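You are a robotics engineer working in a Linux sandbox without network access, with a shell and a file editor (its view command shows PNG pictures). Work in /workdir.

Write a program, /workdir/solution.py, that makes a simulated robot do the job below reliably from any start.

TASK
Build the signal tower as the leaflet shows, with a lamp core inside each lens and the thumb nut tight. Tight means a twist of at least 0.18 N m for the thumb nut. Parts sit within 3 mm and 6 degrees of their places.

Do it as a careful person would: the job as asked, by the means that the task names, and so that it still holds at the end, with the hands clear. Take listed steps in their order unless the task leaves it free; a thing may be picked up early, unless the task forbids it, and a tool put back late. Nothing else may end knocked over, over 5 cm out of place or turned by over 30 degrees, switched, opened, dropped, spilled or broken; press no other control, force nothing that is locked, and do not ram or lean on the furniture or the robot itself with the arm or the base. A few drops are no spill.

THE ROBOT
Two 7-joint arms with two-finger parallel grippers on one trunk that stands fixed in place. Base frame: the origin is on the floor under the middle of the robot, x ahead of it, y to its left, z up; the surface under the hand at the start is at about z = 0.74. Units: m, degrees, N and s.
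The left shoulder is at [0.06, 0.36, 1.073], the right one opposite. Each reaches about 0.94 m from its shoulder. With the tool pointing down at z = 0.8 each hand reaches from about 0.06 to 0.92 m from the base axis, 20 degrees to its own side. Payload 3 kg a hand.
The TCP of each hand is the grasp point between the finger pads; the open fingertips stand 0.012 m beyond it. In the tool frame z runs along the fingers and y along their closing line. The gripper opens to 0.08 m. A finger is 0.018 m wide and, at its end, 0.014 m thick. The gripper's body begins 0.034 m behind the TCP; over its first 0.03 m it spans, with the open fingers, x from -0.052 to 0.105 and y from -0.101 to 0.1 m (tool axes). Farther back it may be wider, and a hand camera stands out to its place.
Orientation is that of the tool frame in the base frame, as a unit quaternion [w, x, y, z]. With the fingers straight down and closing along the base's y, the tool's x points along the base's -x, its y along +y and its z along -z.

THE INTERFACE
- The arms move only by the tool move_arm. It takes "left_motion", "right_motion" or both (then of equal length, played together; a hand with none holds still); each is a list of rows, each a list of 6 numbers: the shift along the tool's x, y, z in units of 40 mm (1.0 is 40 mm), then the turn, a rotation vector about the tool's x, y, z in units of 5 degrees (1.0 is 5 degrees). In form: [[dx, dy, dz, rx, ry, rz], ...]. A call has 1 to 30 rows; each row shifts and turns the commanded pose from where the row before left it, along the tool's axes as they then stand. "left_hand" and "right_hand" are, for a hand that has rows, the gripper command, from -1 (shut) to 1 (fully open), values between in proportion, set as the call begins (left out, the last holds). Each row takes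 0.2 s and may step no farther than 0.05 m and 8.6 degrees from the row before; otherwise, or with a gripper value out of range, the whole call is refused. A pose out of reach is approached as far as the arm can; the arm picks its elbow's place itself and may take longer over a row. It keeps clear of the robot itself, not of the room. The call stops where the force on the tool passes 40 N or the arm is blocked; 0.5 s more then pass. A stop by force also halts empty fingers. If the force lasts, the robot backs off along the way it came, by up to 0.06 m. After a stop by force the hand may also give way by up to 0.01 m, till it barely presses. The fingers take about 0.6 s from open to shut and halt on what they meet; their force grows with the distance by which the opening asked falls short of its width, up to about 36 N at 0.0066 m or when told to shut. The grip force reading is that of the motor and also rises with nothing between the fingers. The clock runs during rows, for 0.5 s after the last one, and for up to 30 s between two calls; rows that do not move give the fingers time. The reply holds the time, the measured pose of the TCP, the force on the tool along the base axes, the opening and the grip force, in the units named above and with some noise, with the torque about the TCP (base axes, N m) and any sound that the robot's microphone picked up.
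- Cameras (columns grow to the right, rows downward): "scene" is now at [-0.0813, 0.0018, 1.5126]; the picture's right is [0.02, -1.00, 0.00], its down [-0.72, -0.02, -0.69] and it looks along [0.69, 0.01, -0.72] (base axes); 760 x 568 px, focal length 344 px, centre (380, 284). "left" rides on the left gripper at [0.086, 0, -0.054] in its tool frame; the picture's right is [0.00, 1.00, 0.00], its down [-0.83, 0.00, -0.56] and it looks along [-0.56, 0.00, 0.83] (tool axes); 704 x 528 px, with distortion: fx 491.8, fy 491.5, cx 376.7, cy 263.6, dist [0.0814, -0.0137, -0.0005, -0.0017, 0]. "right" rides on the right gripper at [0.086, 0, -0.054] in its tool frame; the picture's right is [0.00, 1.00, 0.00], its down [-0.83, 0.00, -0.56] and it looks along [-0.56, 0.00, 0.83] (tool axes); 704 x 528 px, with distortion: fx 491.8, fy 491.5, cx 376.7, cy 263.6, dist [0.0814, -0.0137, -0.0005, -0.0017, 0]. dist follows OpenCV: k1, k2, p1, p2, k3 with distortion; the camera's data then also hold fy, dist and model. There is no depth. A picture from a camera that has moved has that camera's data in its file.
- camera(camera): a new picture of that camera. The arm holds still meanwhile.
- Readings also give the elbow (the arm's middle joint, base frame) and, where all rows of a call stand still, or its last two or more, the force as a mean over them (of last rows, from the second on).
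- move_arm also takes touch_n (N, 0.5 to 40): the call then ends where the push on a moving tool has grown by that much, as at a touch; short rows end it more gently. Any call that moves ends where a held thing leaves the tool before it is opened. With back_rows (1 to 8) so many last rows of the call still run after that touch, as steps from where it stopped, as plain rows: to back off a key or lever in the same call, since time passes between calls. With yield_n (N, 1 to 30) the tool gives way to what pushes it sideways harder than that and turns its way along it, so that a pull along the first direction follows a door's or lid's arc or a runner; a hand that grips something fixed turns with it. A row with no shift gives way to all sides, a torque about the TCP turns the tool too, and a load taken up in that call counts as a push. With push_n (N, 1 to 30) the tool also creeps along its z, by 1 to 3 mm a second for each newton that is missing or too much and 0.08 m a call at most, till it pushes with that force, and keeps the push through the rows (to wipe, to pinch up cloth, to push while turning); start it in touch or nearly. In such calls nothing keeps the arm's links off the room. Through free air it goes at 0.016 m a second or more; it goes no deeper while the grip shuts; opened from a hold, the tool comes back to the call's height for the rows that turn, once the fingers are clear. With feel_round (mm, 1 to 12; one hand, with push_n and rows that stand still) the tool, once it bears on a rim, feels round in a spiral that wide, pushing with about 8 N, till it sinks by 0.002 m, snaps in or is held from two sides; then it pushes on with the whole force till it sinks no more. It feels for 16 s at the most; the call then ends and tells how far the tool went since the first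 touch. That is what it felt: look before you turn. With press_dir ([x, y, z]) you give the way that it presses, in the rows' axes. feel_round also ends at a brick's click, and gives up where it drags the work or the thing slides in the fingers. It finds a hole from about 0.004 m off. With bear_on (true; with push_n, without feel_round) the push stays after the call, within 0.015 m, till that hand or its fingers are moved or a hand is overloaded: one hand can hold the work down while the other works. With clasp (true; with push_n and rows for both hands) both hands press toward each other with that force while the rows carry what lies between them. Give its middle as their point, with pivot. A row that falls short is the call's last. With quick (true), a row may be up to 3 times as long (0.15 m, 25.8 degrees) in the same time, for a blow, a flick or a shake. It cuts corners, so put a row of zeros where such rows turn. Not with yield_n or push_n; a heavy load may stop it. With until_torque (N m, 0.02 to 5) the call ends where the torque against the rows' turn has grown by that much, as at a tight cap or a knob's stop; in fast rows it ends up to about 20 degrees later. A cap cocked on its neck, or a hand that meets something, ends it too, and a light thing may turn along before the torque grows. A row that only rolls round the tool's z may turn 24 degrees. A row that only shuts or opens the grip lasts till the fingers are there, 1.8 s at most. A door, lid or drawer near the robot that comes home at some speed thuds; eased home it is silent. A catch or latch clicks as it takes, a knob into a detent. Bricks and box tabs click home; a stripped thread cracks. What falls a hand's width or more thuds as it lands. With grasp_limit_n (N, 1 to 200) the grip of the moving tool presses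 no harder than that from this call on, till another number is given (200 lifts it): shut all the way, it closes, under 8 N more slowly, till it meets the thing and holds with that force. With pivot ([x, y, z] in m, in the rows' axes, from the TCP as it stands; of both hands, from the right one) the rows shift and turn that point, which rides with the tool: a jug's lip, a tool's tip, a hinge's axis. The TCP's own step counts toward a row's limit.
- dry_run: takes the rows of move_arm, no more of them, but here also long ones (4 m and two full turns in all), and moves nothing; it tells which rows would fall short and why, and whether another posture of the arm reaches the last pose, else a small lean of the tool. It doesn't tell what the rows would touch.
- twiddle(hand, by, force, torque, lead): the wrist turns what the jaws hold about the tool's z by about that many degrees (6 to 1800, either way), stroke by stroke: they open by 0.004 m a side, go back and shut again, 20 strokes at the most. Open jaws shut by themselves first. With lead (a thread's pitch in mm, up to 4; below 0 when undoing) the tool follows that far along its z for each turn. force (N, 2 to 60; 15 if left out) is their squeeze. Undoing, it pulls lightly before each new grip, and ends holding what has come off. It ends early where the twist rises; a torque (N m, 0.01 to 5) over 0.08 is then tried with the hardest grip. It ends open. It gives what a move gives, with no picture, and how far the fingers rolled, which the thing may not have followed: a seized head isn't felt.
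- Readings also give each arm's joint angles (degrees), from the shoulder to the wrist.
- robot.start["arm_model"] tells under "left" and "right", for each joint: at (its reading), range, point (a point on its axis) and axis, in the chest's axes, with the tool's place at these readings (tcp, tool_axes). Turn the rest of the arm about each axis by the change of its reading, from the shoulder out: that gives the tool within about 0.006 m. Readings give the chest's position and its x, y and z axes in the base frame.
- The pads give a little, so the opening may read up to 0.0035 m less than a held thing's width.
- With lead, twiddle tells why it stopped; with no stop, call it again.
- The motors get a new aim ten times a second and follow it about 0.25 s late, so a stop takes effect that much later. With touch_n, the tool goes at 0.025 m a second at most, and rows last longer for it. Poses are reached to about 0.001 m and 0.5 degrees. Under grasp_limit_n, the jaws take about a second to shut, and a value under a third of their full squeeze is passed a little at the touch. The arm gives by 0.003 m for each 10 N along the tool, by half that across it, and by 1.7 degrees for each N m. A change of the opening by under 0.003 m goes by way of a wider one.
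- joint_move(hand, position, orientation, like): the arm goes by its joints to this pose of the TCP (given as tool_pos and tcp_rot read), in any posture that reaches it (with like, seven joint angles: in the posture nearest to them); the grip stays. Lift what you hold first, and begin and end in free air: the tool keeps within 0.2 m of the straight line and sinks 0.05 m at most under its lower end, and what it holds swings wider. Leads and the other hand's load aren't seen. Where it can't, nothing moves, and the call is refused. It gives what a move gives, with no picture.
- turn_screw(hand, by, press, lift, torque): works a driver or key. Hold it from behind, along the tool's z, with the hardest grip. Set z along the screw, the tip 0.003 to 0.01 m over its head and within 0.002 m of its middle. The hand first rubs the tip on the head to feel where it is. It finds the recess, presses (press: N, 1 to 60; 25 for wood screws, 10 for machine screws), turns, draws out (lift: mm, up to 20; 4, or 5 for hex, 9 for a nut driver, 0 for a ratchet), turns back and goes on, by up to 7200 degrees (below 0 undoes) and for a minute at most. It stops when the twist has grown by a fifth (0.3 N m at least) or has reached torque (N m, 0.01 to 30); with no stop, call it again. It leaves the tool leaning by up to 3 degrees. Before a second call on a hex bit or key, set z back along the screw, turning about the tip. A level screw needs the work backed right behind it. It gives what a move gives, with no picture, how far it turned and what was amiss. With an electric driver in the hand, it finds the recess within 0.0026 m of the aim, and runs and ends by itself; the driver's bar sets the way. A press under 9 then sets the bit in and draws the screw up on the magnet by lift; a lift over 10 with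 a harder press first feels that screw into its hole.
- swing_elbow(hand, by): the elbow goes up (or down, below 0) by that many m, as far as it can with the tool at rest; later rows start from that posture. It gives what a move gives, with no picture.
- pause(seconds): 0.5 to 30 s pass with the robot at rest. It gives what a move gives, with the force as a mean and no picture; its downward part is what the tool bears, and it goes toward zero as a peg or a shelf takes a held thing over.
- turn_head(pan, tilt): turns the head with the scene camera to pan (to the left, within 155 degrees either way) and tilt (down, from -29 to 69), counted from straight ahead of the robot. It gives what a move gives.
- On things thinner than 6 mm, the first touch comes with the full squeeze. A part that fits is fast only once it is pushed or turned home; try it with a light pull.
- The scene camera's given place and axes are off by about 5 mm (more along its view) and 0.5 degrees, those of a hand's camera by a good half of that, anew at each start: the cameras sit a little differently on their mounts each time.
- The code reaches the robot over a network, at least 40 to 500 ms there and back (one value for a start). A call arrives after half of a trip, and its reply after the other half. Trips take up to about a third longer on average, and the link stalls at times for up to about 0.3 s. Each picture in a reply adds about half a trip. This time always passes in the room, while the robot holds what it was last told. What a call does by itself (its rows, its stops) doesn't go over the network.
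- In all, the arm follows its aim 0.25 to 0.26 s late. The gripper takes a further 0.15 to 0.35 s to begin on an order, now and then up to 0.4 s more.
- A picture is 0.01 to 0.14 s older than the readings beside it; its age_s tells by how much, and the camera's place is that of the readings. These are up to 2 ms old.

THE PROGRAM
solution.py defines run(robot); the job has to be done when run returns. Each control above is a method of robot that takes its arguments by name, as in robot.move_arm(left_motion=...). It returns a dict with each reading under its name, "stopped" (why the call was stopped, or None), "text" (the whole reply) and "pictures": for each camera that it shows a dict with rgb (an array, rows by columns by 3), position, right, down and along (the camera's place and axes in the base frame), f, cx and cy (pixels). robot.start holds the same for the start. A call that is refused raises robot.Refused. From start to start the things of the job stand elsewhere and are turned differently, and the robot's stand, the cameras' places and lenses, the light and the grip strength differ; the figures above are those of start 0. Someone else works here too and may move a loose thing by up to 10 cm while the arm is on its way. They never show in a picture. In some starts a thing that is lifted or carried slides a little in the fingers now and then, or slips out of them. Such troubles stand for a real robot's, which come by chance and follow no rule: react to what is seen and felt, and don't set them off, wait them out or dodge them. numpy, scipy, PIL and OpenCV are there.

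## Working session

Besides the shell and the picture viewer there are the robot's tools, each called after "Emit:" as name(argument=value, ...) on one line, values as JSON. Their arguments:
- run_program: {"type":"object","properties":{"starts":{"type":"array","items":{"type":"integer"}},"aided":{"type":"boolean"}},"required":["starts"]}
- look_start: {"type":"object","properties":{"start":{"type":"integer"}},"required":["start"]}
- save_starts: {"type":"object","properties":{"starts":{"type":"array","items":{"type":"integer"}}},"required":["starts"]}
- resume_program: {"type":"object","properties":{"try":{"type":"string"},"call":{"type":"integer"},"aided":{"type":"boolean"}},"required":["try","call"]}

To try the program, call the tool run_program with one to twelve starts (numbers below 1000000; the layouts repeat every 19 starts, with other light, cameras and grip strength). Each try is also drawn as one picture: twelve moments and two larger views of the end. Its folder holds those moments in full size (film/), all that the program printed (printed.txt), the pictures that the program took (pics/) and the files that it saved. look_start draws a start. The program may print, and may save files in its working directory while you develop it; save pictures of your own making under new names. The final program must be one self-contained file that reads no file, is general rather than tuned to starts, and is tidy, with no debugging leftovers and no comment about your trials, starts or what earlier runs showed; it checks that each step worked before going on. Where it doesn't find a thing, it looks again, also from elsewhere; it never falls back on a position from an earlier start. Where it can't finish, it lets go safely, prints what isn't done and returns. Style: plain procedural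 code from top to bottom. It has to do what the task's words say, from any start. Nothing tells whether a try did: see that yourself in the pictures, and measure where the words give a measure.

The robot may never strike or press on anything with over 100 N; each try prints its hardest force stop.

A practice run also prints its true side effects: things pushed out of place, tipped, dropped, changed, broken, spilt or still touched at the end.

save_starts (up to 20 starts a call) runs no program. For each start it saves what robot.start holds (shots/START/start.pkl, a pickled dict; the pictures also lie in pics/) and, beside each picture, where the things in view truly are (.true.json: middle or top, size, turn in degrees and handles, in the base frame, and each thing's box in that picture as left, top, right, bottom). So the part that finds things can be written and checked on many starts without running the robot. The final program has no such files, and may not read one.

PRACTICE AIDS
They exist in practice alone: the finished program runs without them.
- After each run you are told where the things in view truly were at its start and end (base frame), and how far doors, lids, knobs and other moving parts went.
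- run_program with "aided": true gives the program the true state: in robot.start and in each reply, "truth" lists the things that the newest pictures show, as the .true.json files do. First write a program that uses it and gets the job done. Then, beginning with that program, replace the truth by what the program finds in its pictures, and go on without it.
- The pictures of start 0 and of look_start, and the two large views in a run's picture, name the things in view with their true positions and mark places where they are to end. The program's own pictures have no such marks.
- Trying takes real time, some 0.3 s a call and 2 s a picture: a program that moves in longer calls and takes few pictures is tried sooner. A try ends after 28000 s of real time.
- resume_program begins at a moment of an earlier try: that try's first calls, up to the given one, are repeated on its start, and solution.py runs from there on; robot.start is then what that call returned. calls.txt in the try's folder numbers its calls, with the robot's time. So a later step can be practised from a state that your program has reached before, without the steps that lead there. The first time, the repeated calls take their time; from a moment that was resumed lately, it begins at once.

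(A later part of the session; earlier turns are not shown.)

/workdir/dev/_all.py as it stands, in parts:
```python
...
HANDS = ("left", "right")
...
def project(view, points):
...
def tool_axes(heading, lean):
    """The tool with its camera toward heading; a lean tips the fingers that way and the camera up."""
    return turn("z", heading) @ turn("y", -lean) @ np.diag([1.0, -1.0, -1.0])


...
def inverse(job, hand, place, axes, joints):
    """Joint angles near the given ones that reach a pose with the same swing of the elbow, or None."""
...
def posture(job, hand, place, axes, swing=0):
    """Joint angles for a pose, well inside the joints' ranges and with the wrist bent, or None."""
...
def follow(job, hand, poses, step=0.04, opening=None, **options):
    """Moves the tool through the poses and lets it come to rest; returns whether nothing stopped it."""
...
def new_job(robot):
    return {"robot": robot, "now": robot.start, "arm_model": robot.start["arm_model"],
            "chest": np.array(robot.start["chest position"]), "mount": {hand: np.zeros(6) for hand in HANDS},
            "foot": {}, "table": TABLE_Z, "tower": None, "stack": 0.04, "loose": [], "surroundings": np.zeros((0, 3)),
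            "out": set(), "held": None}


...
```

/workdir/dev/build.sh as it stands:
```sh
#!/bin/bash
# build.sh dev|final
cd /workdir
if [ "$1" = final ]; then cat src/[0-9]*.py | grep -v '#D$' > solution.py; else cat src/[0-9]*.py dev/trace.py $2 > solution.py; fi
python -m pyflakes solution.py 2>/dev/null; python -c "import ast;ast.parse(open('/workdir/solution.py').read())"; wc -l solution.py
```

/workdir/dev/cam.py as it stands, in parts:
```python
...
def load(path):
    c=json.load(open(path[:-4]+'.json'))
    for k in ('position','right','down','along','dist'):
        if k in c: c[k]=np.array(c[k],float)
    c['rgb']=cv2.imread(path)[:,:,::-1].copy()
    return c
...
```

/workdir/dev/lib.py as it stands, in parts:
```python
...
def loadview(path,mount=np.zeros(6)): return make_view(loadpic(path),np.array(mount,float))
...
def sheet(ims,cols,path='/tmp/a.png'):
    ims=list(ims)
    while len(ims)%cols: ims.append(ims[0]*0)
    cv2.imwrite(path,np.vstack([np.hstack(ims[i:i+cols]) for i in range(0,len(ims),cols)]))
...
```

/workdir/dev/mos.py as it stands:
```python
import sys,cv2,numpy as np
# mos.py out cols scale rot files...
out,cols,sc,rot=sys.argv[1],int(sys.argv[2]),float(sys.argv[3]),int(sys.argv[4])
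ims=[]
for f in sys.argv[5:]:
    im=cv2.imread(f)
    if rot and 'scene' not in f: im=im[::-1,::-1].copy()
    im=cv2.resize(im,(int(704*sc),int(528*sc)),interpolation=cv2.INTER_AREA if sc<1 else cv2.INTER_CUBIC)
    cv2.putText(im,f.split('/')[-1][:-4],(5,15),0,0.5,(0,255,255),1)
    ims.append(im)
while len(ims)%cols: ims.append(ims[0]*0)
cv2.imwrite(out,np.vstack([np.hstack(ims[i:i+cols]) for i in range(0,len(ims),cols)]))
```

View /tmp/a.png

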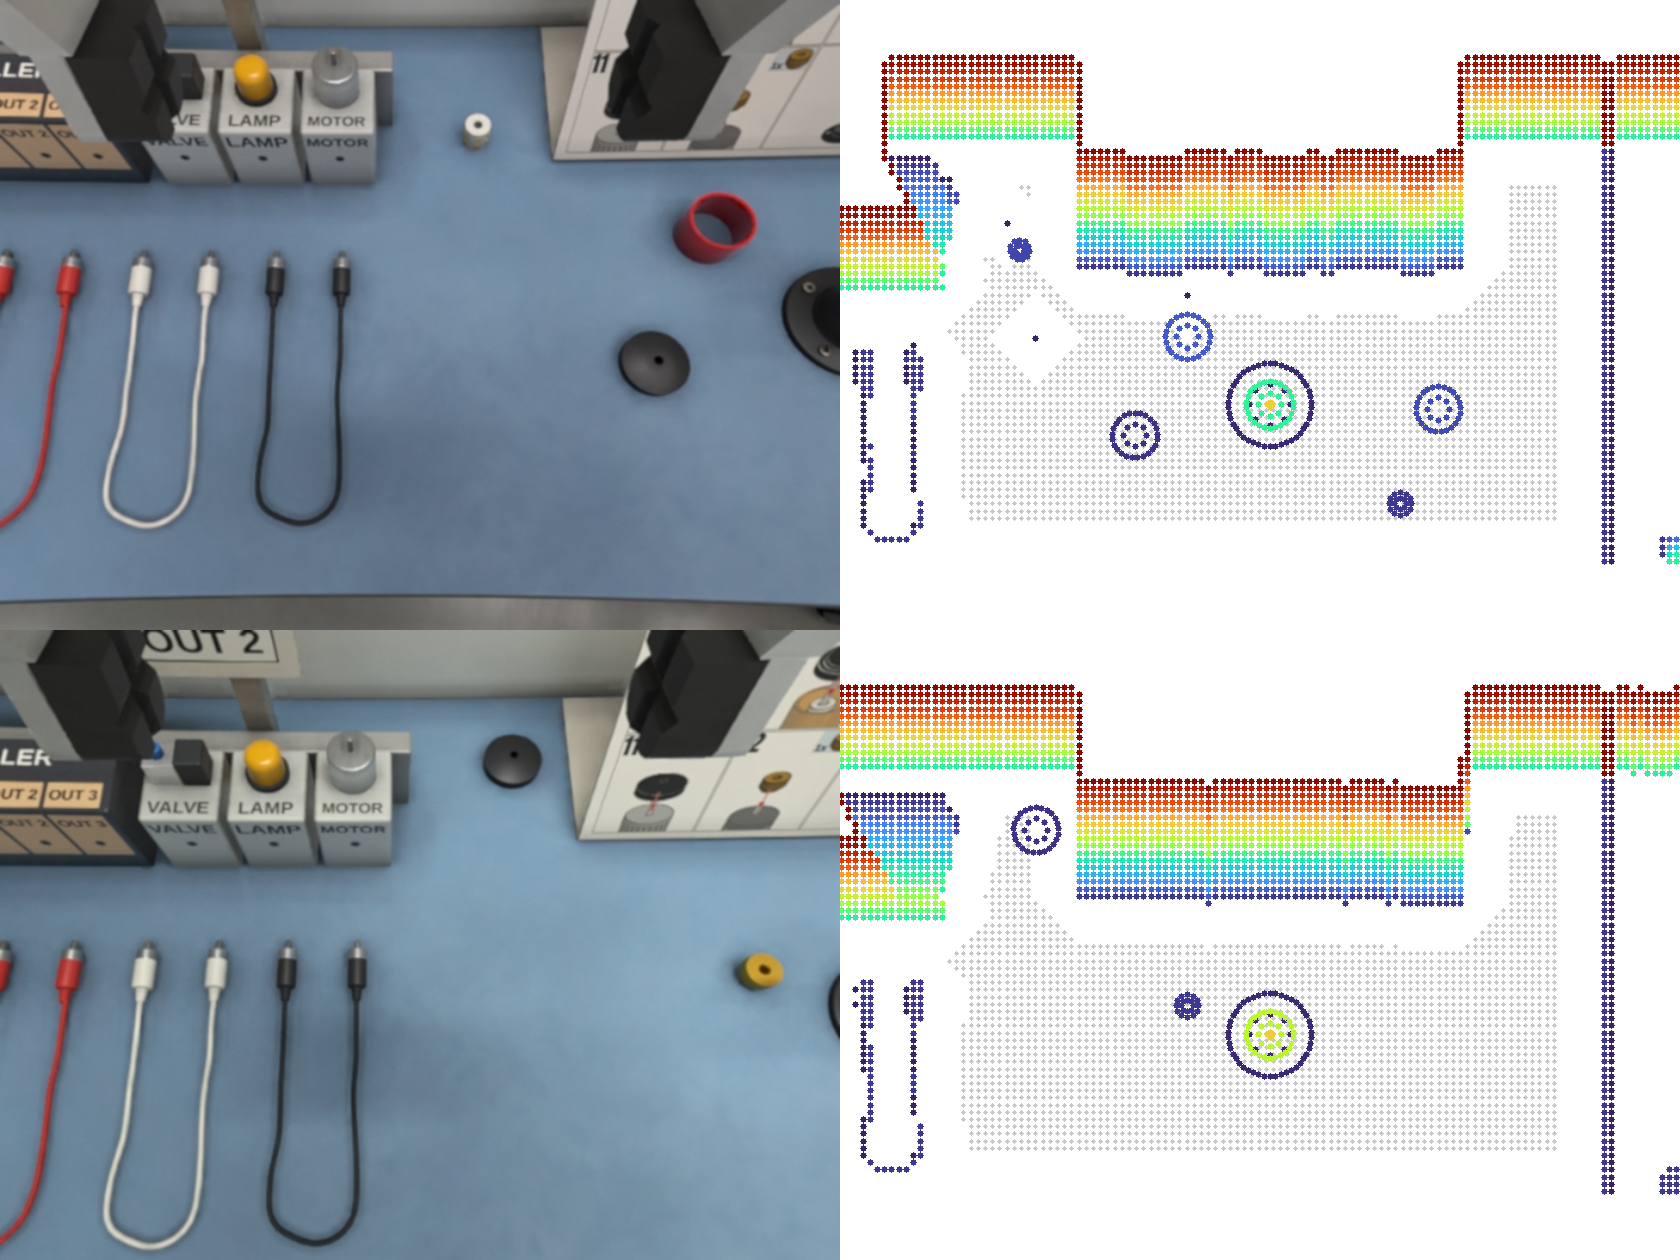

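```bash
cd /workdir && ls shots/3 shots/3/pics && python - <<'E'
import json,glob,numpy as np
print(json.dumps(json.load(open(glob.glob('shots/3/pics/*scene.true.json')[0])))[:1500])
E
cat dev/base.py | head -30
```

```text
shots/3:
pics
start.pkl

shots/3/pics:
000_left.json
000_left.png
000_left.true.json
000_right.json
000_right.png
000_right.true.json
000_scene.json
000_scene.png
000_scene.true.json
{"time_s": 0.0, "things": [{"name": "lamp core", "centre": [0.595, 0.179, 0.752], "size": [0.022, 0.022, 0.023], "yaw": -57.0, "tilt": 0, "foot_top_z": [0.74, 0.763], "box": [372, 284, 378, 293]}, {"name": "green lens", "centre": [0.598, 0.024, 0.755], "size": [0.05, 0.05, 0.03], "yaw": 51.0, "tilt": 0, "foot_top_z": [0.74, 0.77], "box": [412, 286, 428, 303]}, {"name": "divider disc", "centre": [0.578, -0.169, 0.747], "size": [0.051, 0.051, 0.014], "yaw": -134.0, "tilt": 0, "foot_top_z": [0.74, 0.754], "box": [469, 302, 486, 316]}, {"name": "lamp core", "centre": [0.869, 0.352, 0.752], "size": [0.022, 0.022, 0.023], "yaw": 123.0, "tilt": 0, "foot_top_z": [0.74, 0.763], "box": [345, 231, 351, 239]}, {"name": "orange lens", "centre": [0.729, 0.316, 0.755], "size": [0.05, 0.05, 0.03], "yaw": -94.0, "tilt": 0, "foot_top_z": [0.74, 0.77], "box": [341, 251, 354, 265]}, {"name": "divider disc", "centre": [0.662, 0.399, 0.747], "size": [0.051, 0.051, 0.014], "yaw": 19.0, "tilt": 0, "foot_top_z": [0.74, 0.754], "box": [314, 263, 328, 274]}, {"name": "lamp core", "centre": [0.735, 0.25, 0.752], "size": [0.022, 0.022, 0.023], "yaw": 166.0, "tilt": 0, "foot_top_z": [0.74, 0.763], "box": [362, 255, 368, 264]}, {"name": "red lens", "centre": [0.772, 0.167, 0.755], "size": [0.05, 0.05, 0.03], "yaw": 111.0, "tilt": 0, "foot_top_z": [0.74, 0.77], "box": [381, 248, 394, 263]}, {"name": "buzzer",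 "centre": [0.693, -0.112, 0.752], "size": [0.05, 0.05, 0.025], "yaw": 142.0, "tilt": 0, "foot_top_z
import math, json, pickle
import numpy as np, cv2
from scipy.spatial.transform import Rotation as Rot

DOWN = np.array([[-1.,0,0],[0,1,0],[0,0,-1]])
S = {'cmd':{}}
def quat_R(q): return Rot.from_quat([q[1],q[2],q[3],q[0]]).as_matrix()
def Rz(a): return Rot.from_euler('z',a,degrees=True).as_matrix()
def Ry(a): return Rot.from_euler('y',a,degrees=True).as_matrix()
def Rx(a): return Rot.from_euler('x',a,degrees=True).as_matrix()
def note(r):
    S['last']=r
    return r
def pose(h):
    r=S['last']; return np.array(r[h+'_tool_pos']), quat_R(r[h+'_tcp_rot'])
def rows_to(p0,R0,p1,R1,step=0.045,ang=8.0,nmin=1):
    rv=Rot.from_matrix(R0.T@R1).as_rotvec()
    n=max(nmin,int(math.ceil(np.linalg.norm(p1-p0)/step)),int(math.ceil(np.degrees(np.linalg.norm(rv))/ang)))
    rows=[]
    for i in range(n):
        R=R0@Rot.from_rotvec(rv*i/n).as_matrix()
        rows.append([*(R.T@(p1-p0)/n/0.04),*(np.degrees(rv)/n/5)])
    return [[float(x) for x in r] for r in rows]
def rep(h,p,R,tag):
    r=S['last'];p1,R1=pose(h)
    print(tag,h,np.round(p,4),'err',np.round((p1-p)*1000,1),np.round(np.degrees(Rot.from_matrix(R1@R.T).as_rotvec()),2),'t',r['time'],r[h+'_joint angles'],r[h+'_contact_force'],r[h+'_finger_gap'])
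def go(robot,h,p,R,grip=None,step=0.045,still=0,**kw):
    p0,R0=S['cmd'].get(h) or pose(h)
    p=np.array(p,float)
    rows=rows_to(p0,R0,p,R,step)+[[0.]*6]*still
```

```bash
cd /workdir && python - <<'E'
import json,glob,numpy as np,pickle
B=[(.65,.075),(.75,.125),(.65,-.025),(.70,.075),(.70,.125),(.65,.025),(.65,.125),(.65,.075),(.65,.175),(.70,.125),(.65,-.025),(.70,.175),(.65,-.125),(.65,.125),(.70,.125),(.65,.075),(.65,.075),(.65,.125),(.645,.125)]
N=('lamp core','green lens','orange lens','red lens','divider disc','buzzer','top cover','thumb nut')
out={}
for s in range(19):
    T={}
    for k in (s,s+19):
      for f in glob.glob(f'shots/{k}/pics/*.true.json'):
        for t in json.load(open(f))['things']:
            T[(t['name'],tuple(np.round(t['centre'][:2],2)))]=t
    parts=[(t['name'],t['centre'][:2]) for t in T.values() if t['name'] in N]
    other=[(t['name'],np.round(np.array(t['centre'])-[*B[s],0.74],3).tolist(),t.get('size'),t.get('yaw')) for t in T.values() if t['name'] not in N and 'plug' not in t['name'] and 'lead' not in t['name'] and 'shirt' not in t['name']]
    out[s]=(B[s],parts)
    print(s,len(parts),B[s],[(n,p,np.round(np.array(p)-B[s],3).tolist()) for n,p in parts if p[0]-B[s][0]>0.09 or p[0]>0.82])
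    print('      ',other)
pickle.dump(out,open('dev/layouts.pkl','wb'))
E
```

```text
0 11 (0.65, 0.075) [('lamp core', [0.744, -0.081], [0.094, -0.156]), ('green lens', [0.742, -0.179], [0.092, -0.254]), ('top cover', [0.742, 0.351], [0.092, 0.276]), ('thumb nut', [0.749, 0.004], [0.099, -0.071])]
       [('leaflet', [0.219, 0.0, 0.143], [0.42, 0.145, 0.287], -90.0)]
1 11 (0.75, 0.125) [('green lens', [0.832, -0.103], [0.082, -0.228]), ('red lens', [0.826, 0.021], [0.076, -0.104]), ('thumb nut', [0.828, 0.279], [0.078, 0.154])]
       []
2 11 (0.65, -0.025) []
       [('leaflet', [0.219, 0.0, 0.143], [0.42, 0.145, 0.287], -90.0)]
3 11 (0.7, 0.075) [('lamp core', [0.869, 0.352], [0.169, 0.277])]
       [('leaflet', [0.219, 0.0, 0.143], [0.42, 0.145, 0.287], -90.0)]
4 11 (0.7, 0.125) []
       []
5 11 (0.65, 0.025) [('top cover', [0.874, 0.285], [0.224, 0.26])]
       []
6 11 (0.65, 0.125) [('lamp core', [0.846, 0.385], [0.196, 0.26]), ('thumb nut', [0.761, -0.117], [0.111, -0.242])]
       []
7 11 (0.65, 0.075) []
       [('leaflet', [0.199, 0.058, 0.143], [0.42, 0.145, 0.287], -93.0)]
8 11 (0.65, 0.175) [('orange lens', [0.765, 0.494], [0.115, 0.319])]
       []
9 11 (0.7, 0.125) [('red lens', [0.799, 0.06], [0.099, -0.065])]
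       []
10 11 (0.65, -0.025) []
       [('leaflet', [0.225, 0.004, 0.143], [0.42, 0.145, 0.287], -90.0)]
11 11 (0.7, 0.175) [('lamp core', [0.792, 0.167], [0.092, -0.008])]
       [('leaflet', [0.207, -0.031, 0.143], [0.42, 0.145, 0.287], -87.0)]
12 11 (0.65, -0.125) [('lamp core', [0.745, 0.19], [0.095, 0.315]), ('divider disc', [0.741, -0.145], [0.091, -0.02]), ('lamp core', [0.742, -0.071], [0.092, 0.054])]
       []
13 11 (0.65, 0.125) []
       [('leaflet', [0.219, -0.017, 0.143], [0.42, 0.145, 0.287], -90.0)]
14 12 (0.7, 0.125) []
       [('leaflet', [0.219, 0.0, 0.143], [0.42, 0.145, 0.287], -90.0)]
15 11 (0.65, 0.075) [('divider disc', [0.744, 0.137], [0.094, 0.062])]
       []
16 11 (0.65, 0.075) []
       []
17 11 (0.65, 0.125) []
       []
18 12 (0.645, 0.125) [('lamp core', [0.744, 0.465], [0.099, 0.34]), ('divider disc', [0.801, 0.329], [0.156, 0.204]), ('lamp core', [0.744, 0.466], [0.099, 0.341])]
       [('leaflet', [0.204, -0.103, 0.143], [0.42, 0.145, 0.287], -89.0)]
```

```bash
cd /workdir && ls runs/009_start5/pics/*.png | sed 's/.*\///' | tr '\n' ' '; python dev/mos.py /tmp/a.png 3 0.8 1 runs/009_start5/pics/000_scene.png runs/009_start5/pics/000_left.png $(ls runs/009_start5/pics/*_left.png | sed -n '2,6p') $(ls runs/009_start5/pics/*_left.png | tail -4 | head -2)
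```

```text
000_left.png 000_right.png 000_scene.png 002_left.png 004_right.png 007_left.png 009_right.png 014_left.png 018_left.png 023_left.png 028_right.png 032_right.png 037_right.png 043_left.png 050_left.png 058_left.png 064_right.png 070_right.png 074_right.png 080_right.png 085_left.png 092_left.png 099_left.png 103_left.png 109_left.png 114_left.png 118_left.png 124_left.png 127_left.png 135_left.png 138_left.png 144_left.png 150_left.png 154_left.png 160_left.png 167_left.png 171_right.png 177_right.png 180_right.png 187_right.png 191_left.png 198_left.png 206_left.png 211_left.png 213_right.png 216_left.png 218_right.png 227_left.png 229_right.png 231_left.png 233_right.png 242_left.png 244_right.png 246_left.png 248_right.png 257_left.png 259_right.png 261_left.png 263_right.png 272_left.png 274_right.png 276_left.png 278_right.png 
```

View /tmp/a.png

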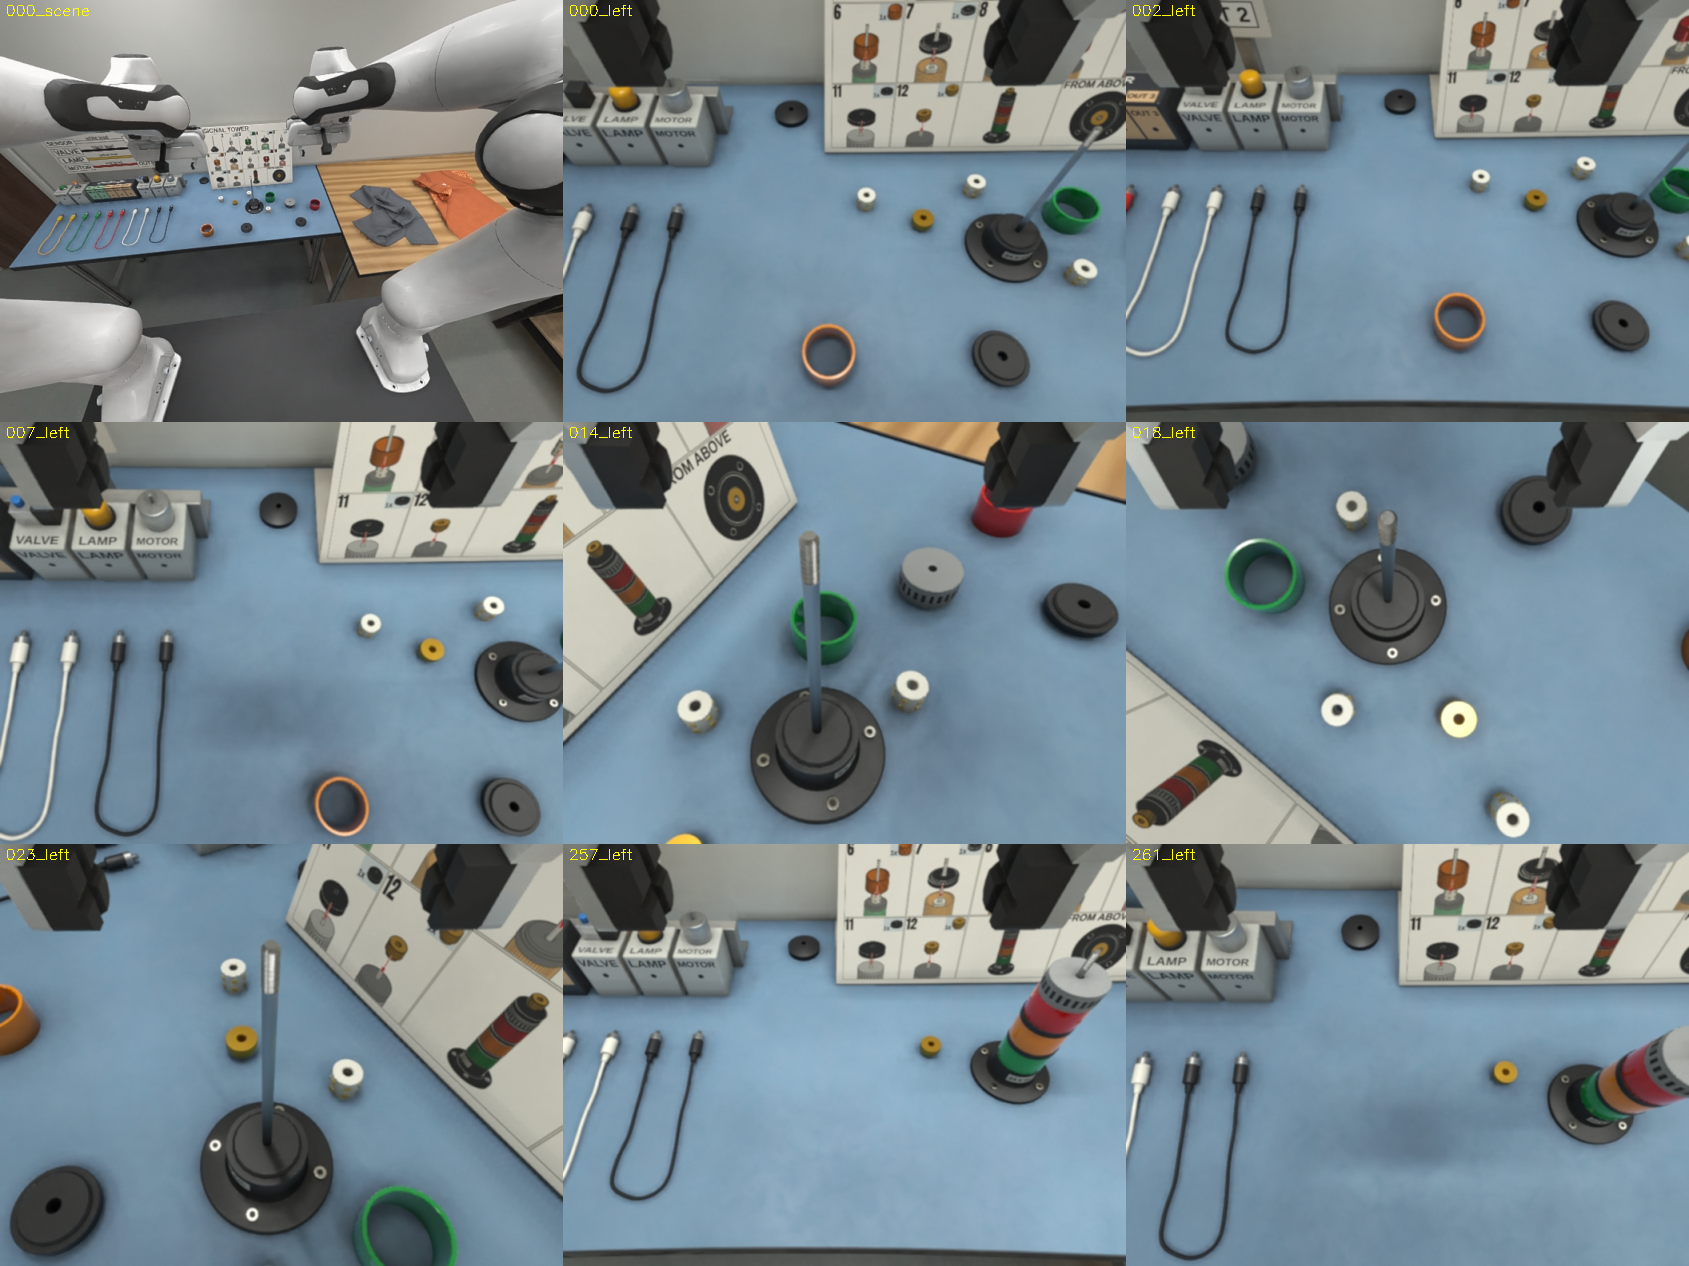

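```bash
cd /workdir && cat > /tmp/t.py <<'E'
exec(open('/workdir/dev/lib.py').read())
r='009_start5'
job=pickle.load(open(f'runs/{r}/job09.pkl','rb'))
ims=[]
for n in (7,276,261,2):
    v=loadview(f'runs/{r}/pics/{n:03d}_left.png',job['mount']['left']); print(n,v['at'])
    c=project(v,np.array([0.85,0.35,0.78])); x0,y0=int(c[0])-130,int(c[1])-95
    im=cv2.imread(f'runs/{r}/pics/{n:03d}_left.png')
    im=cv2.warpAffine(im,np.float32([[3,0,-3*x0+1],[0,3,-3*y0+1]]),(840,570),flags=cv2.INTER_CUBIC)[::-1,::-1].copy()
    print(n,x0,y0)
    ims.append(im)
sheet(ims,2)
E
python /tmp/t.py
```

```text
7 [0.5512 0.3077 1.1827]
7 291 323
276 [0.55   0.3901 1.1821]
276 204 322
261 [0.5515 0.2495 1.1815]
261 351 323
2 [0.3845 0.3043 1.1612]
2 285 314
```

View /tmp/a.png

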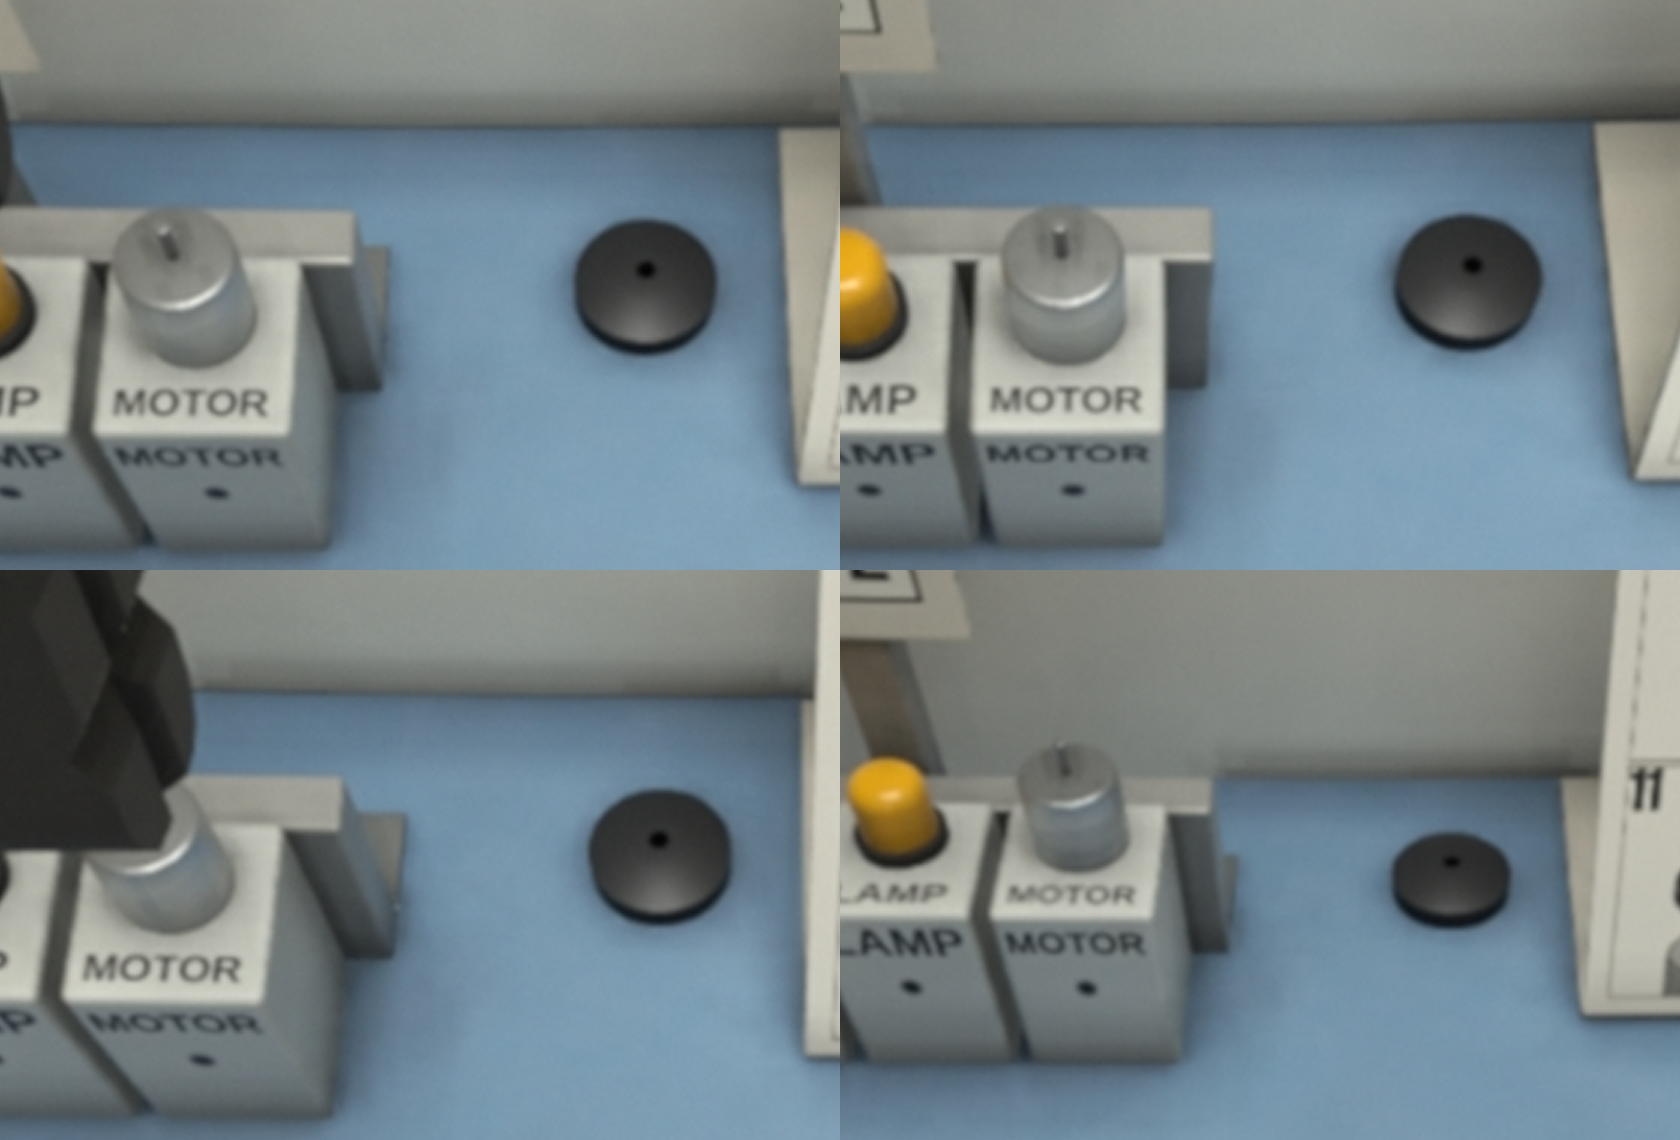

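```bash
cd /workdir && cat > /tmp/t.py <<'E'
exec(open('/workdir/dev/lib.py').read())
from scipy.optimize import least_squares
r='009_start5'
job=pickle.load(open(f'runs/{r}/job09.pkl','rb'))
V=[loadview(f'runs/{r}/pics/{n:03d}_left.png',job['mount']['left']) for n in (7,276,261,2)]
O=[(291,323),(204,322),(351,323),(285,314)]
def px(i,u,v):
    u-=840*(i%2); v-=570*(i//2); return np.array([(839-u-1)/3+O[i][0],(569-v-1)/3+O[i][1]])
P={'mod top front right':[(289,435),(1164,432),(264,1002),(1155,918)],
'mod bottom front right':[(329,548),(1163,545),(333,1117),(1182,1063)],
'mod top back right':[(303,260),(1165,258),(280,827),(1168,804)],
'rail top back':[(355,212),(1212,208),(342,777),(1213,777)],
'rail top front':[(354,266),(1213,263),(340,830),(1211,812)],
'rail bottom':[(381,390),(1206,387),(393,958),(1228,953)],
'shaft top':[(163,232),(1060,229),None,(1060,748)],
'motor top centre':[(174,256),(1061,254),None,(1066,774)],
'leaflet foot front':[(800,486),(1636,478),(806,1055),(1584,1015)],
'leaflet foot back':[(779,130),(1594,124),(801,702),(1561,780)],
'chart corner':[(40,70),(937,70),None,(970,636)],
}
for k,L in P.items():
    f=lambda x:np.concatenate([project(V[i],x)-px(i,*p) for i,p in enumerate(L) if p])
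    s=least_squares(f,[0.85,0.35,0.78]); print(k,np.round((s.x-job['tower'])*1000,1),np.abs(s.fun).max().round(1))
# reach
for hand in HANDS:
  for z in (0.754,0.80,0.98):
    for h in (90,180,270):
      best=0
      for x in np.arange(0.8,0.9,0.002):
        m=job['arm_model'][hand]
        q=posture(job,hand,np.array([0.8,0.3*(1 if hand=='left' else -1),z]),tool_axes(h,0))
        if q is None: break
        q=inverse(job,hand,np.array([x,0.3*(1 if hand=='left' else -1),z]),tool_axes(h,0),q)
        if q is not None: best=(round(x,3),np.round(q))
      print(hand,z,h,best)
print(job['arm_model']['left'],job['chest'])
E
python /tmp/t.py
```

```text
mod top front right [126.2 365.1  74.2] 0.5
mod bottom front right [127.2 365.5   2. ] 0.7
mod top back right [182.5 364.6  77.1] 0.8
rail top back [204.1 350.4  71.9] 0.7
rail top front [186.4 350.2  70.1] 0.7
rail bottom [187.7 350.9   1.5] 0.3
shaft top [163.2 393.1 113.8] 0.5
motor top centre [163.9 393.3 103.1] 0.3
leaflet foot front [147.8 209.6   6.4] 0.9
leaflet foot back [293.1 210.1   4. ] 0.4
chart corner [202.9 425.  127. ] 0.7
left 0.754 90 (np.float64(0.858), array([  4.,  83.,   0.,  30.,   0.,  67., -86.]))
left 0.754 180 (np.float64(0.858), array([ 4., 83.,  0., 30.,  0., 67.,  4.]))
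left 0.754 270 (np.float64(0.858), array([ 4., 83.,  0., 30.,  0., 67., 94.]))
left 0.8 90 (np.float64(0.864), array([  4.,  79.,   0.,  29.,   0.,  71., -86.]))
left 0.8 180 (np.float64(0.864), array([ 4., 79.,  0., 29.,  0., 71.,  4.]))
left 0.8 270 (np.float64(0.864), array([ 4., 79.,  0., 29.,  0., 71., 94.]))
left 0.98 90 (np.float64(0.858), array([  4.,  65.,   0.,  29.,   0.,  86., -86.]))
left 0.98 180 (np.float64(0.858), array([ 4., 65.,  0., 29.,  0., 86.,  4.]))
left 0.98 270 (np.float64(0.858), array([ 4., 65.,  0., 29.,  0., 86., 94.]))
right 0.754 90 (np.float64(0.858), array([ 4., 83.,  0., 30.,  0., 67., 94.]))
right 0.754 180 (np.float64(0.858), array([ 4., 83.,  0., 30.,  0., 67.,  4.]))
right 0.754 270 (np.float64(0.858), array([  4.,  83.,   0.,  30.,   0.,  67., -86.]))
right 0.8 90 (np.float64(0.864), array([ 4., 79.,  0., 29.,  0., 71., 94.]))
right 0.8 180 (np.float64(0.864), array([ 4., 79.,  0., 29.,  0., 71.,  4.]))
right 0.8 270 (np.float64(0.864), array([  4.,  79.,   0.,  29.,   0.,  71., -86.]))
right 0.98 90 (np.float64(0.858), array([ 4., 65.,  0., 29.,  0., 86., 94.]))
right 0.98 180 (np.float64(0.858), array([ 4., 65.,  0., 29.,  0., 86.,  4.]))
right 0.98 270 (np.float64(0.858), array([  4.,  65.,   0.,  29.,   0.,  86., -86.]))
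{'at': [7.34, -16.09, 7.84, 131.45, 2.4, 64.51, 13.83], 'range': [[-164.0, 164.0], [-99.0, 99.0], [-164.0, 164.0], [6.0, 174.0], [-164.0, 164.0], [-33.0, 179.0], [-209.0, 119.0]], 'point': [[0.06, 0.36, 0.0], [0.06, 0.36, 0.0], [-0.0268, 0.3712, 0.3036], [0.0496, 0.35, 0.3263], [0.4198, 0.2553, 0.2354], [0.4198, 0.2553, 0.2354], [0.5052, 0.2342, 0.1284]], 'axis': [[0.0, 0.0, -1.0], [0.1277, 0.9918, 0.0], [0.2748, -0.0354, -0.9608], [0.2564, 0.9658, 0.0378], [-0.8765, 0.2159, 0.4304], [0.2391, 0.971, 0.0], [0.0001, 0.0, 1.0]], 'slides': [False, False, False, False, False, False, False], 'tcp': [0.5052, 0.2342, 0.0284], 'tool_axes': [[-1.0, 0.0, 0.0001], [0.0, 1.0, 0.0], [-0.0001, 0.0, -1.0]]} [-0.0002  0.      1.073 ]
```

```bash
cd /workdir && python - <<'E'
import cv2,numpy as np
ims=[cv2.resize(cv2.imread(f'shots/{s}/pics/000_scene.png')[20:400],None,fx=2,fy=2,interpolation=cv2.INTER_CUBIC) for s in (12,8)]
cv2.imwrite('/tmp/a.png',np.vstack(ims))
E
```

```text
(no output)
```

View /tmp/a.png

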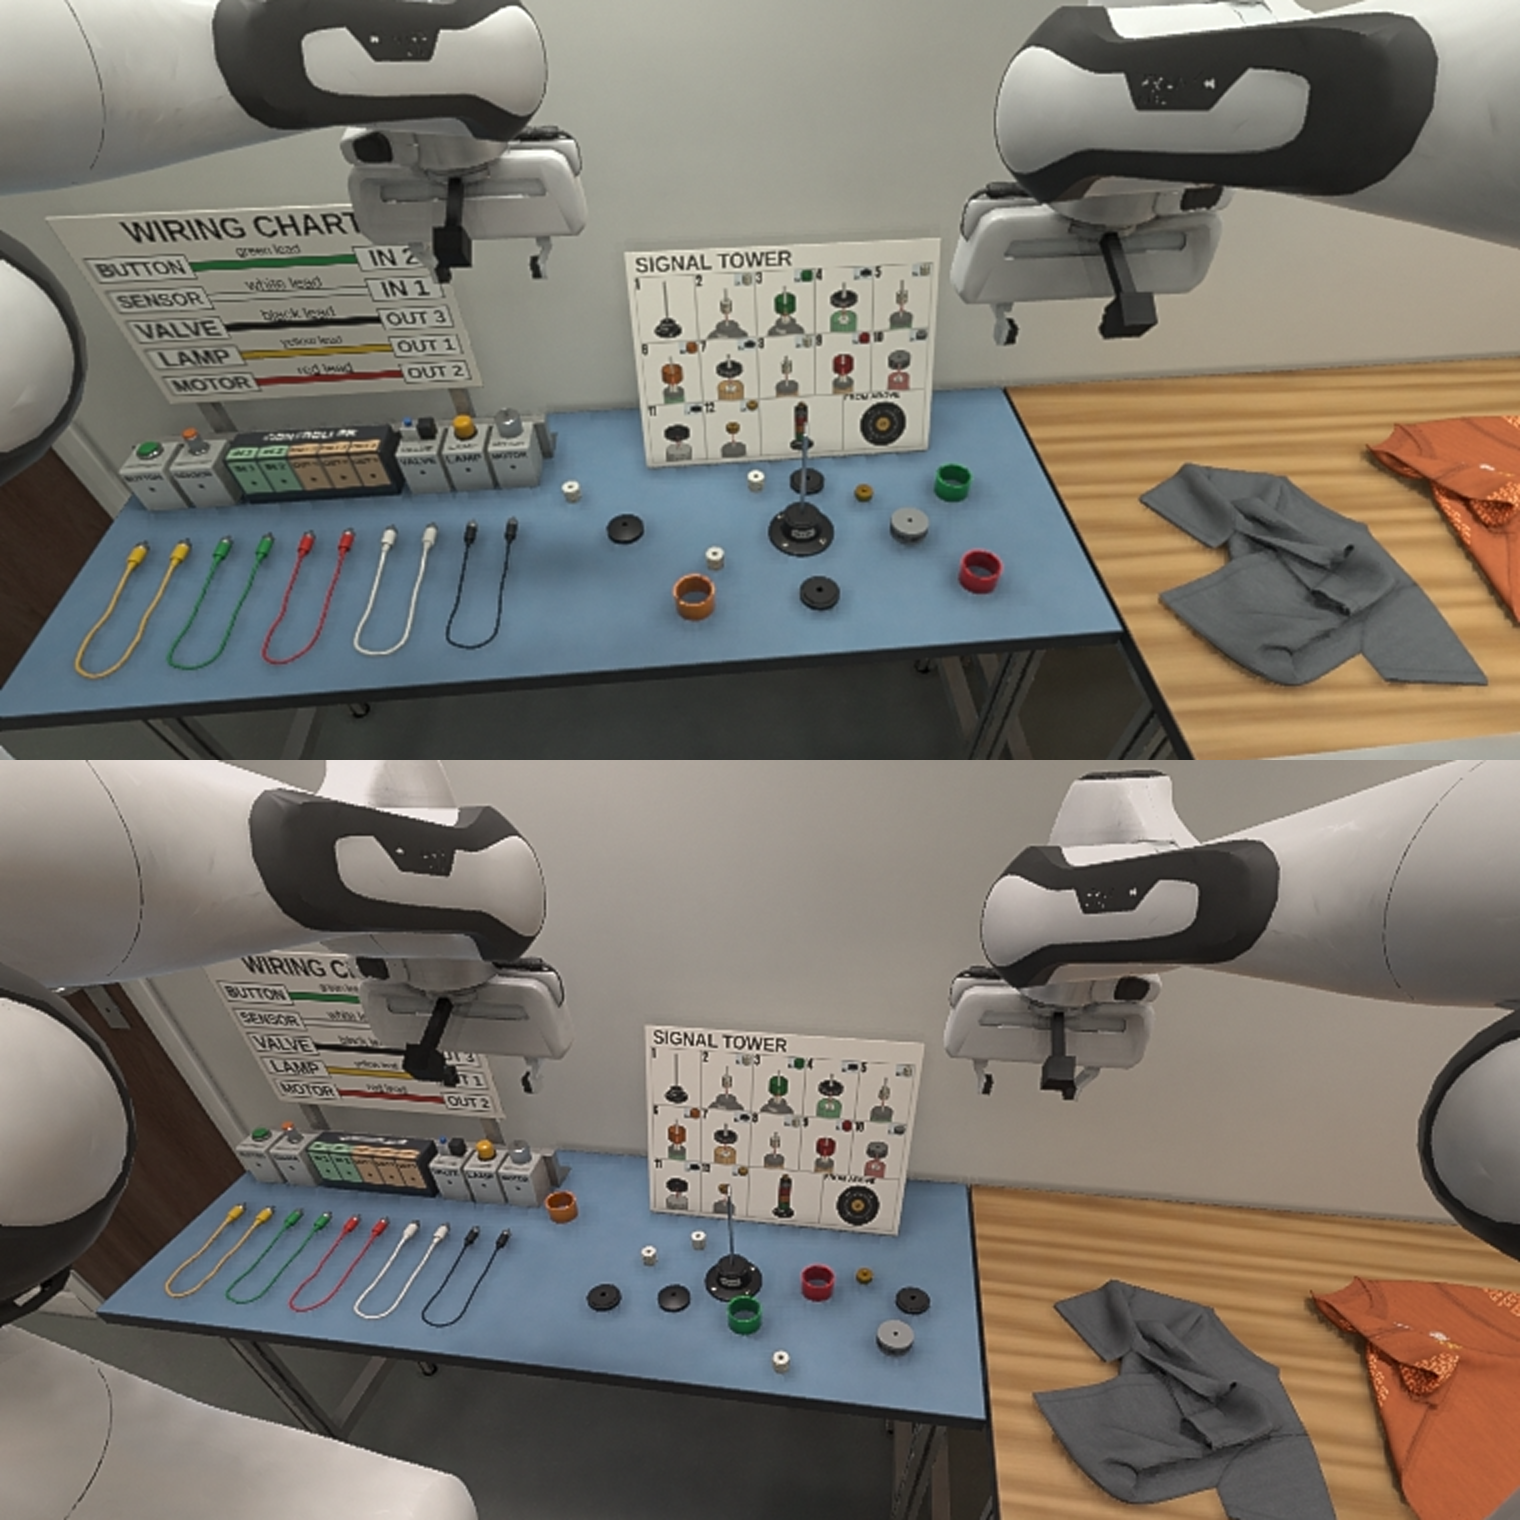

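```bash
cd /workdir && cat > /tmp/x.py <<'E'
def run(robot):
    job = new_job(robot); job["tower"] = np.array([0.648, 0.025, 0.74])
    h = "left"
    follow(job, h, [(np.array([0.6, 0.31, 1.15]), tool_axes(180, 0)), (np.array([0.6, 0.31, 1.15]), tool_axes(90, 0)), (np.array([0.62, 0.31, 1.15]), tool_axes(0, 10)), (np.array([0.80, 0.31, 1.15]), tool_axes(0, 80))], opening=0.02)
    robot.camera(camera=h)
    follow(job, h, [(np.array([0.92, 0.31, 1.15]), tool_axes(0, 80))])
    robot.camera(camera=h)
    follow(job, h, [(np.array([1.03, 0.31, 1.15]), tool_axes(0, 80))], touch_n=3)
    robot.camera(camera=h)
    follow(job, h, [(np.array([0.85, 0.31, 1.15]), tool_axes(0, 80)), (np.array([0.85, 0.31, 1.05]), tool_axes(0, 45))], opening=0.08)
    robot.camera(camera=h)
    follow(job, h, [(np.array([0.87, 0.31, 1.0]), tool_axes(0, 30))], opening=0.08)
    robot.camera(camera=h)
    robot.camera(camera="scene")
E
dev/build.sh dev /tmp/x.py
```

```text
1224 solution.py
```

Emit:
run_program(starts=[5])

```text
start 5: the program ran to its end; ended at 19 s after 12 calls; force stops 0; side effects: none; picture: runs/010_start5/film.png
truly, at the start (base frame, m): lamp core middle [0.611, -0.039, 0.752], turned -33.0 degrees; green lens middle [0.69, -0.055, 0.755], turned -58.0 degrees; divider disc middle [0.524, -0.178, 0.747], turned 27.0 degrees; lamp core middle [0.729, 0.046, 0.752], turned -65.0 degrees; orange lens middle [0.521, 0.232, 0.755], turned -13.0 degrees; divider disc middle [0.522, 0.065, 0.747], turned 61.0 degrees; lamp core middle [0.709, 0.184, 0.752], turned -116.0 degrees; red lens middle [0.611, -0.262, 0.755], turned -39.0 degrees; buzzer middle [0.638, -0.146, 0.752], turned -88.0 degrees; top cover middle [0.874, 0.285, 0.747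], turned -106.0 degrees; thumb nut middle [0.68, 0.117, 0.748], turned 69.0 degrees; black lead middle [0.571, 0.444, 0.743]; black plug middle [0.683, 0.417, 0.747], turned -90.0 degrees
truly, at the end (base frame, m): lamp core middle [0.611, -0.039, 0.752], turned -33.0 degrees; green lens middle [0.69, -0.055, 0.755], turned -58.0 degrees; divider disc middle [0.524, -0.178, 0.747], turned 27.0 degrees; lamp core middle [0.729, 0.046, 0.752], turned -65.0 degrees; orange lens middle [0.521, 0.232, 0.755], turned -13.0 degrees; divider disc middle [0.522, 0.065, 0.747], turned 61.0 degrees; lamp core middle [0.709, 0.184, 0.752], turned -116.0 degrees; red lens middle [0.611, -0.262, 0.755], turned -39.0 degrees; buzzer middle [0.638, -0.146, 0.752], turned -88.0 degrees; top cover middle [0.874, 0.285, 0.747], turned -106.0 degrees; thumb nut middle [0.68, 0.117, 0.748], turned 69.0 degrees; leaflet middle [0.869, 0.025, 0.883], turned -90.0 degrees; black plug middle [0.683, 0.417, 0.747], turned -90.0 degrees; black plug middle [0.683, 0.471, 0.747], turned -90.0 degrees; white plug middle [0.683, 0.525, 0.747], turned -90.0 degrees; white plug middle [0.683, 0.579, 0.747], turned -90.0 degrees
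     6.7 move l n=30 p=[659.8, 310.3, 1149.4] hd=0 ln=25.7 gap=19.7 F=[0.3, 0.9, 0.4] T=0.0 q=[8, -5, -2, 122, -4, 38, -172] {'left_hand': -0.5}  
    11.3 move l n=8 p=[800.8, 310.4, 1150.3] hd=0 ln=79.9 gap=19.7 F=[0.2, 0.2, -0.1] T=0.01 q=[117, -46, -101, 105, -149, 31, -72] {'left_hand': -0.5}  
    13.0 move l n=4 p=[919.8, 310.9, 1150.8] hd=0 ln=80.0 gap=19.7 F=[-0.7, 0.6, -0.4] T=0.01 q=[141, -60, -113, 71, -140, 22, -90]   
    15.1 move l n=4 p=[936.4, 310.5, 1150.5] hd=0 ln=80.1 gap=19.7 F=[-0.4, -0.4, 1.0] T=0.03 q=[144, -63, -114, 65, -138, 21, -94] {'touch_n': 3} STOP stopped in row 1 (left hand): the force on the tool changed by as much as was asked; the commanded pose now li 
    17.6 move l n=9 p=[849.3, 307.9, 1048.7] hd=0 ln=44.9 gap=79.9 F=[-0.4, 0.3, 0.5] T=-0.01 q=[134, -53, -114, 91, -87, 35, -128] {'left_hand': 1.0}  
    19.0 move l n=3 p=[869.1, 310.2, 1000.0] hd=-0 ln=30.0 gap=79.9 F=[0.5, 0.2, 0.1] T=0.01 q=[141, -61, -114, 78, -74, 50, -143] {'left_hand': 1.0}
```

```bash
cd /workdir && ls runs/010_start5/pics; python dev/mos.py /tmp/a.png 2 1.0 1 $(ls runs/010_start5/pics/*_left.png | tail -3) $(ls runs/010_start5/pics/*_scene.png | tail -1)
```

```text
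000_left.json
000_left.png
000_right.json
000_right.png
000_scene.json
000_scene.png
004_left.json
004_left.png
007_left.json
007_left.png
009_left.json
009_left.png
011_left.json
011_left.png
014_left.json
014_left.png
015_scene.json
015_scene.png
```

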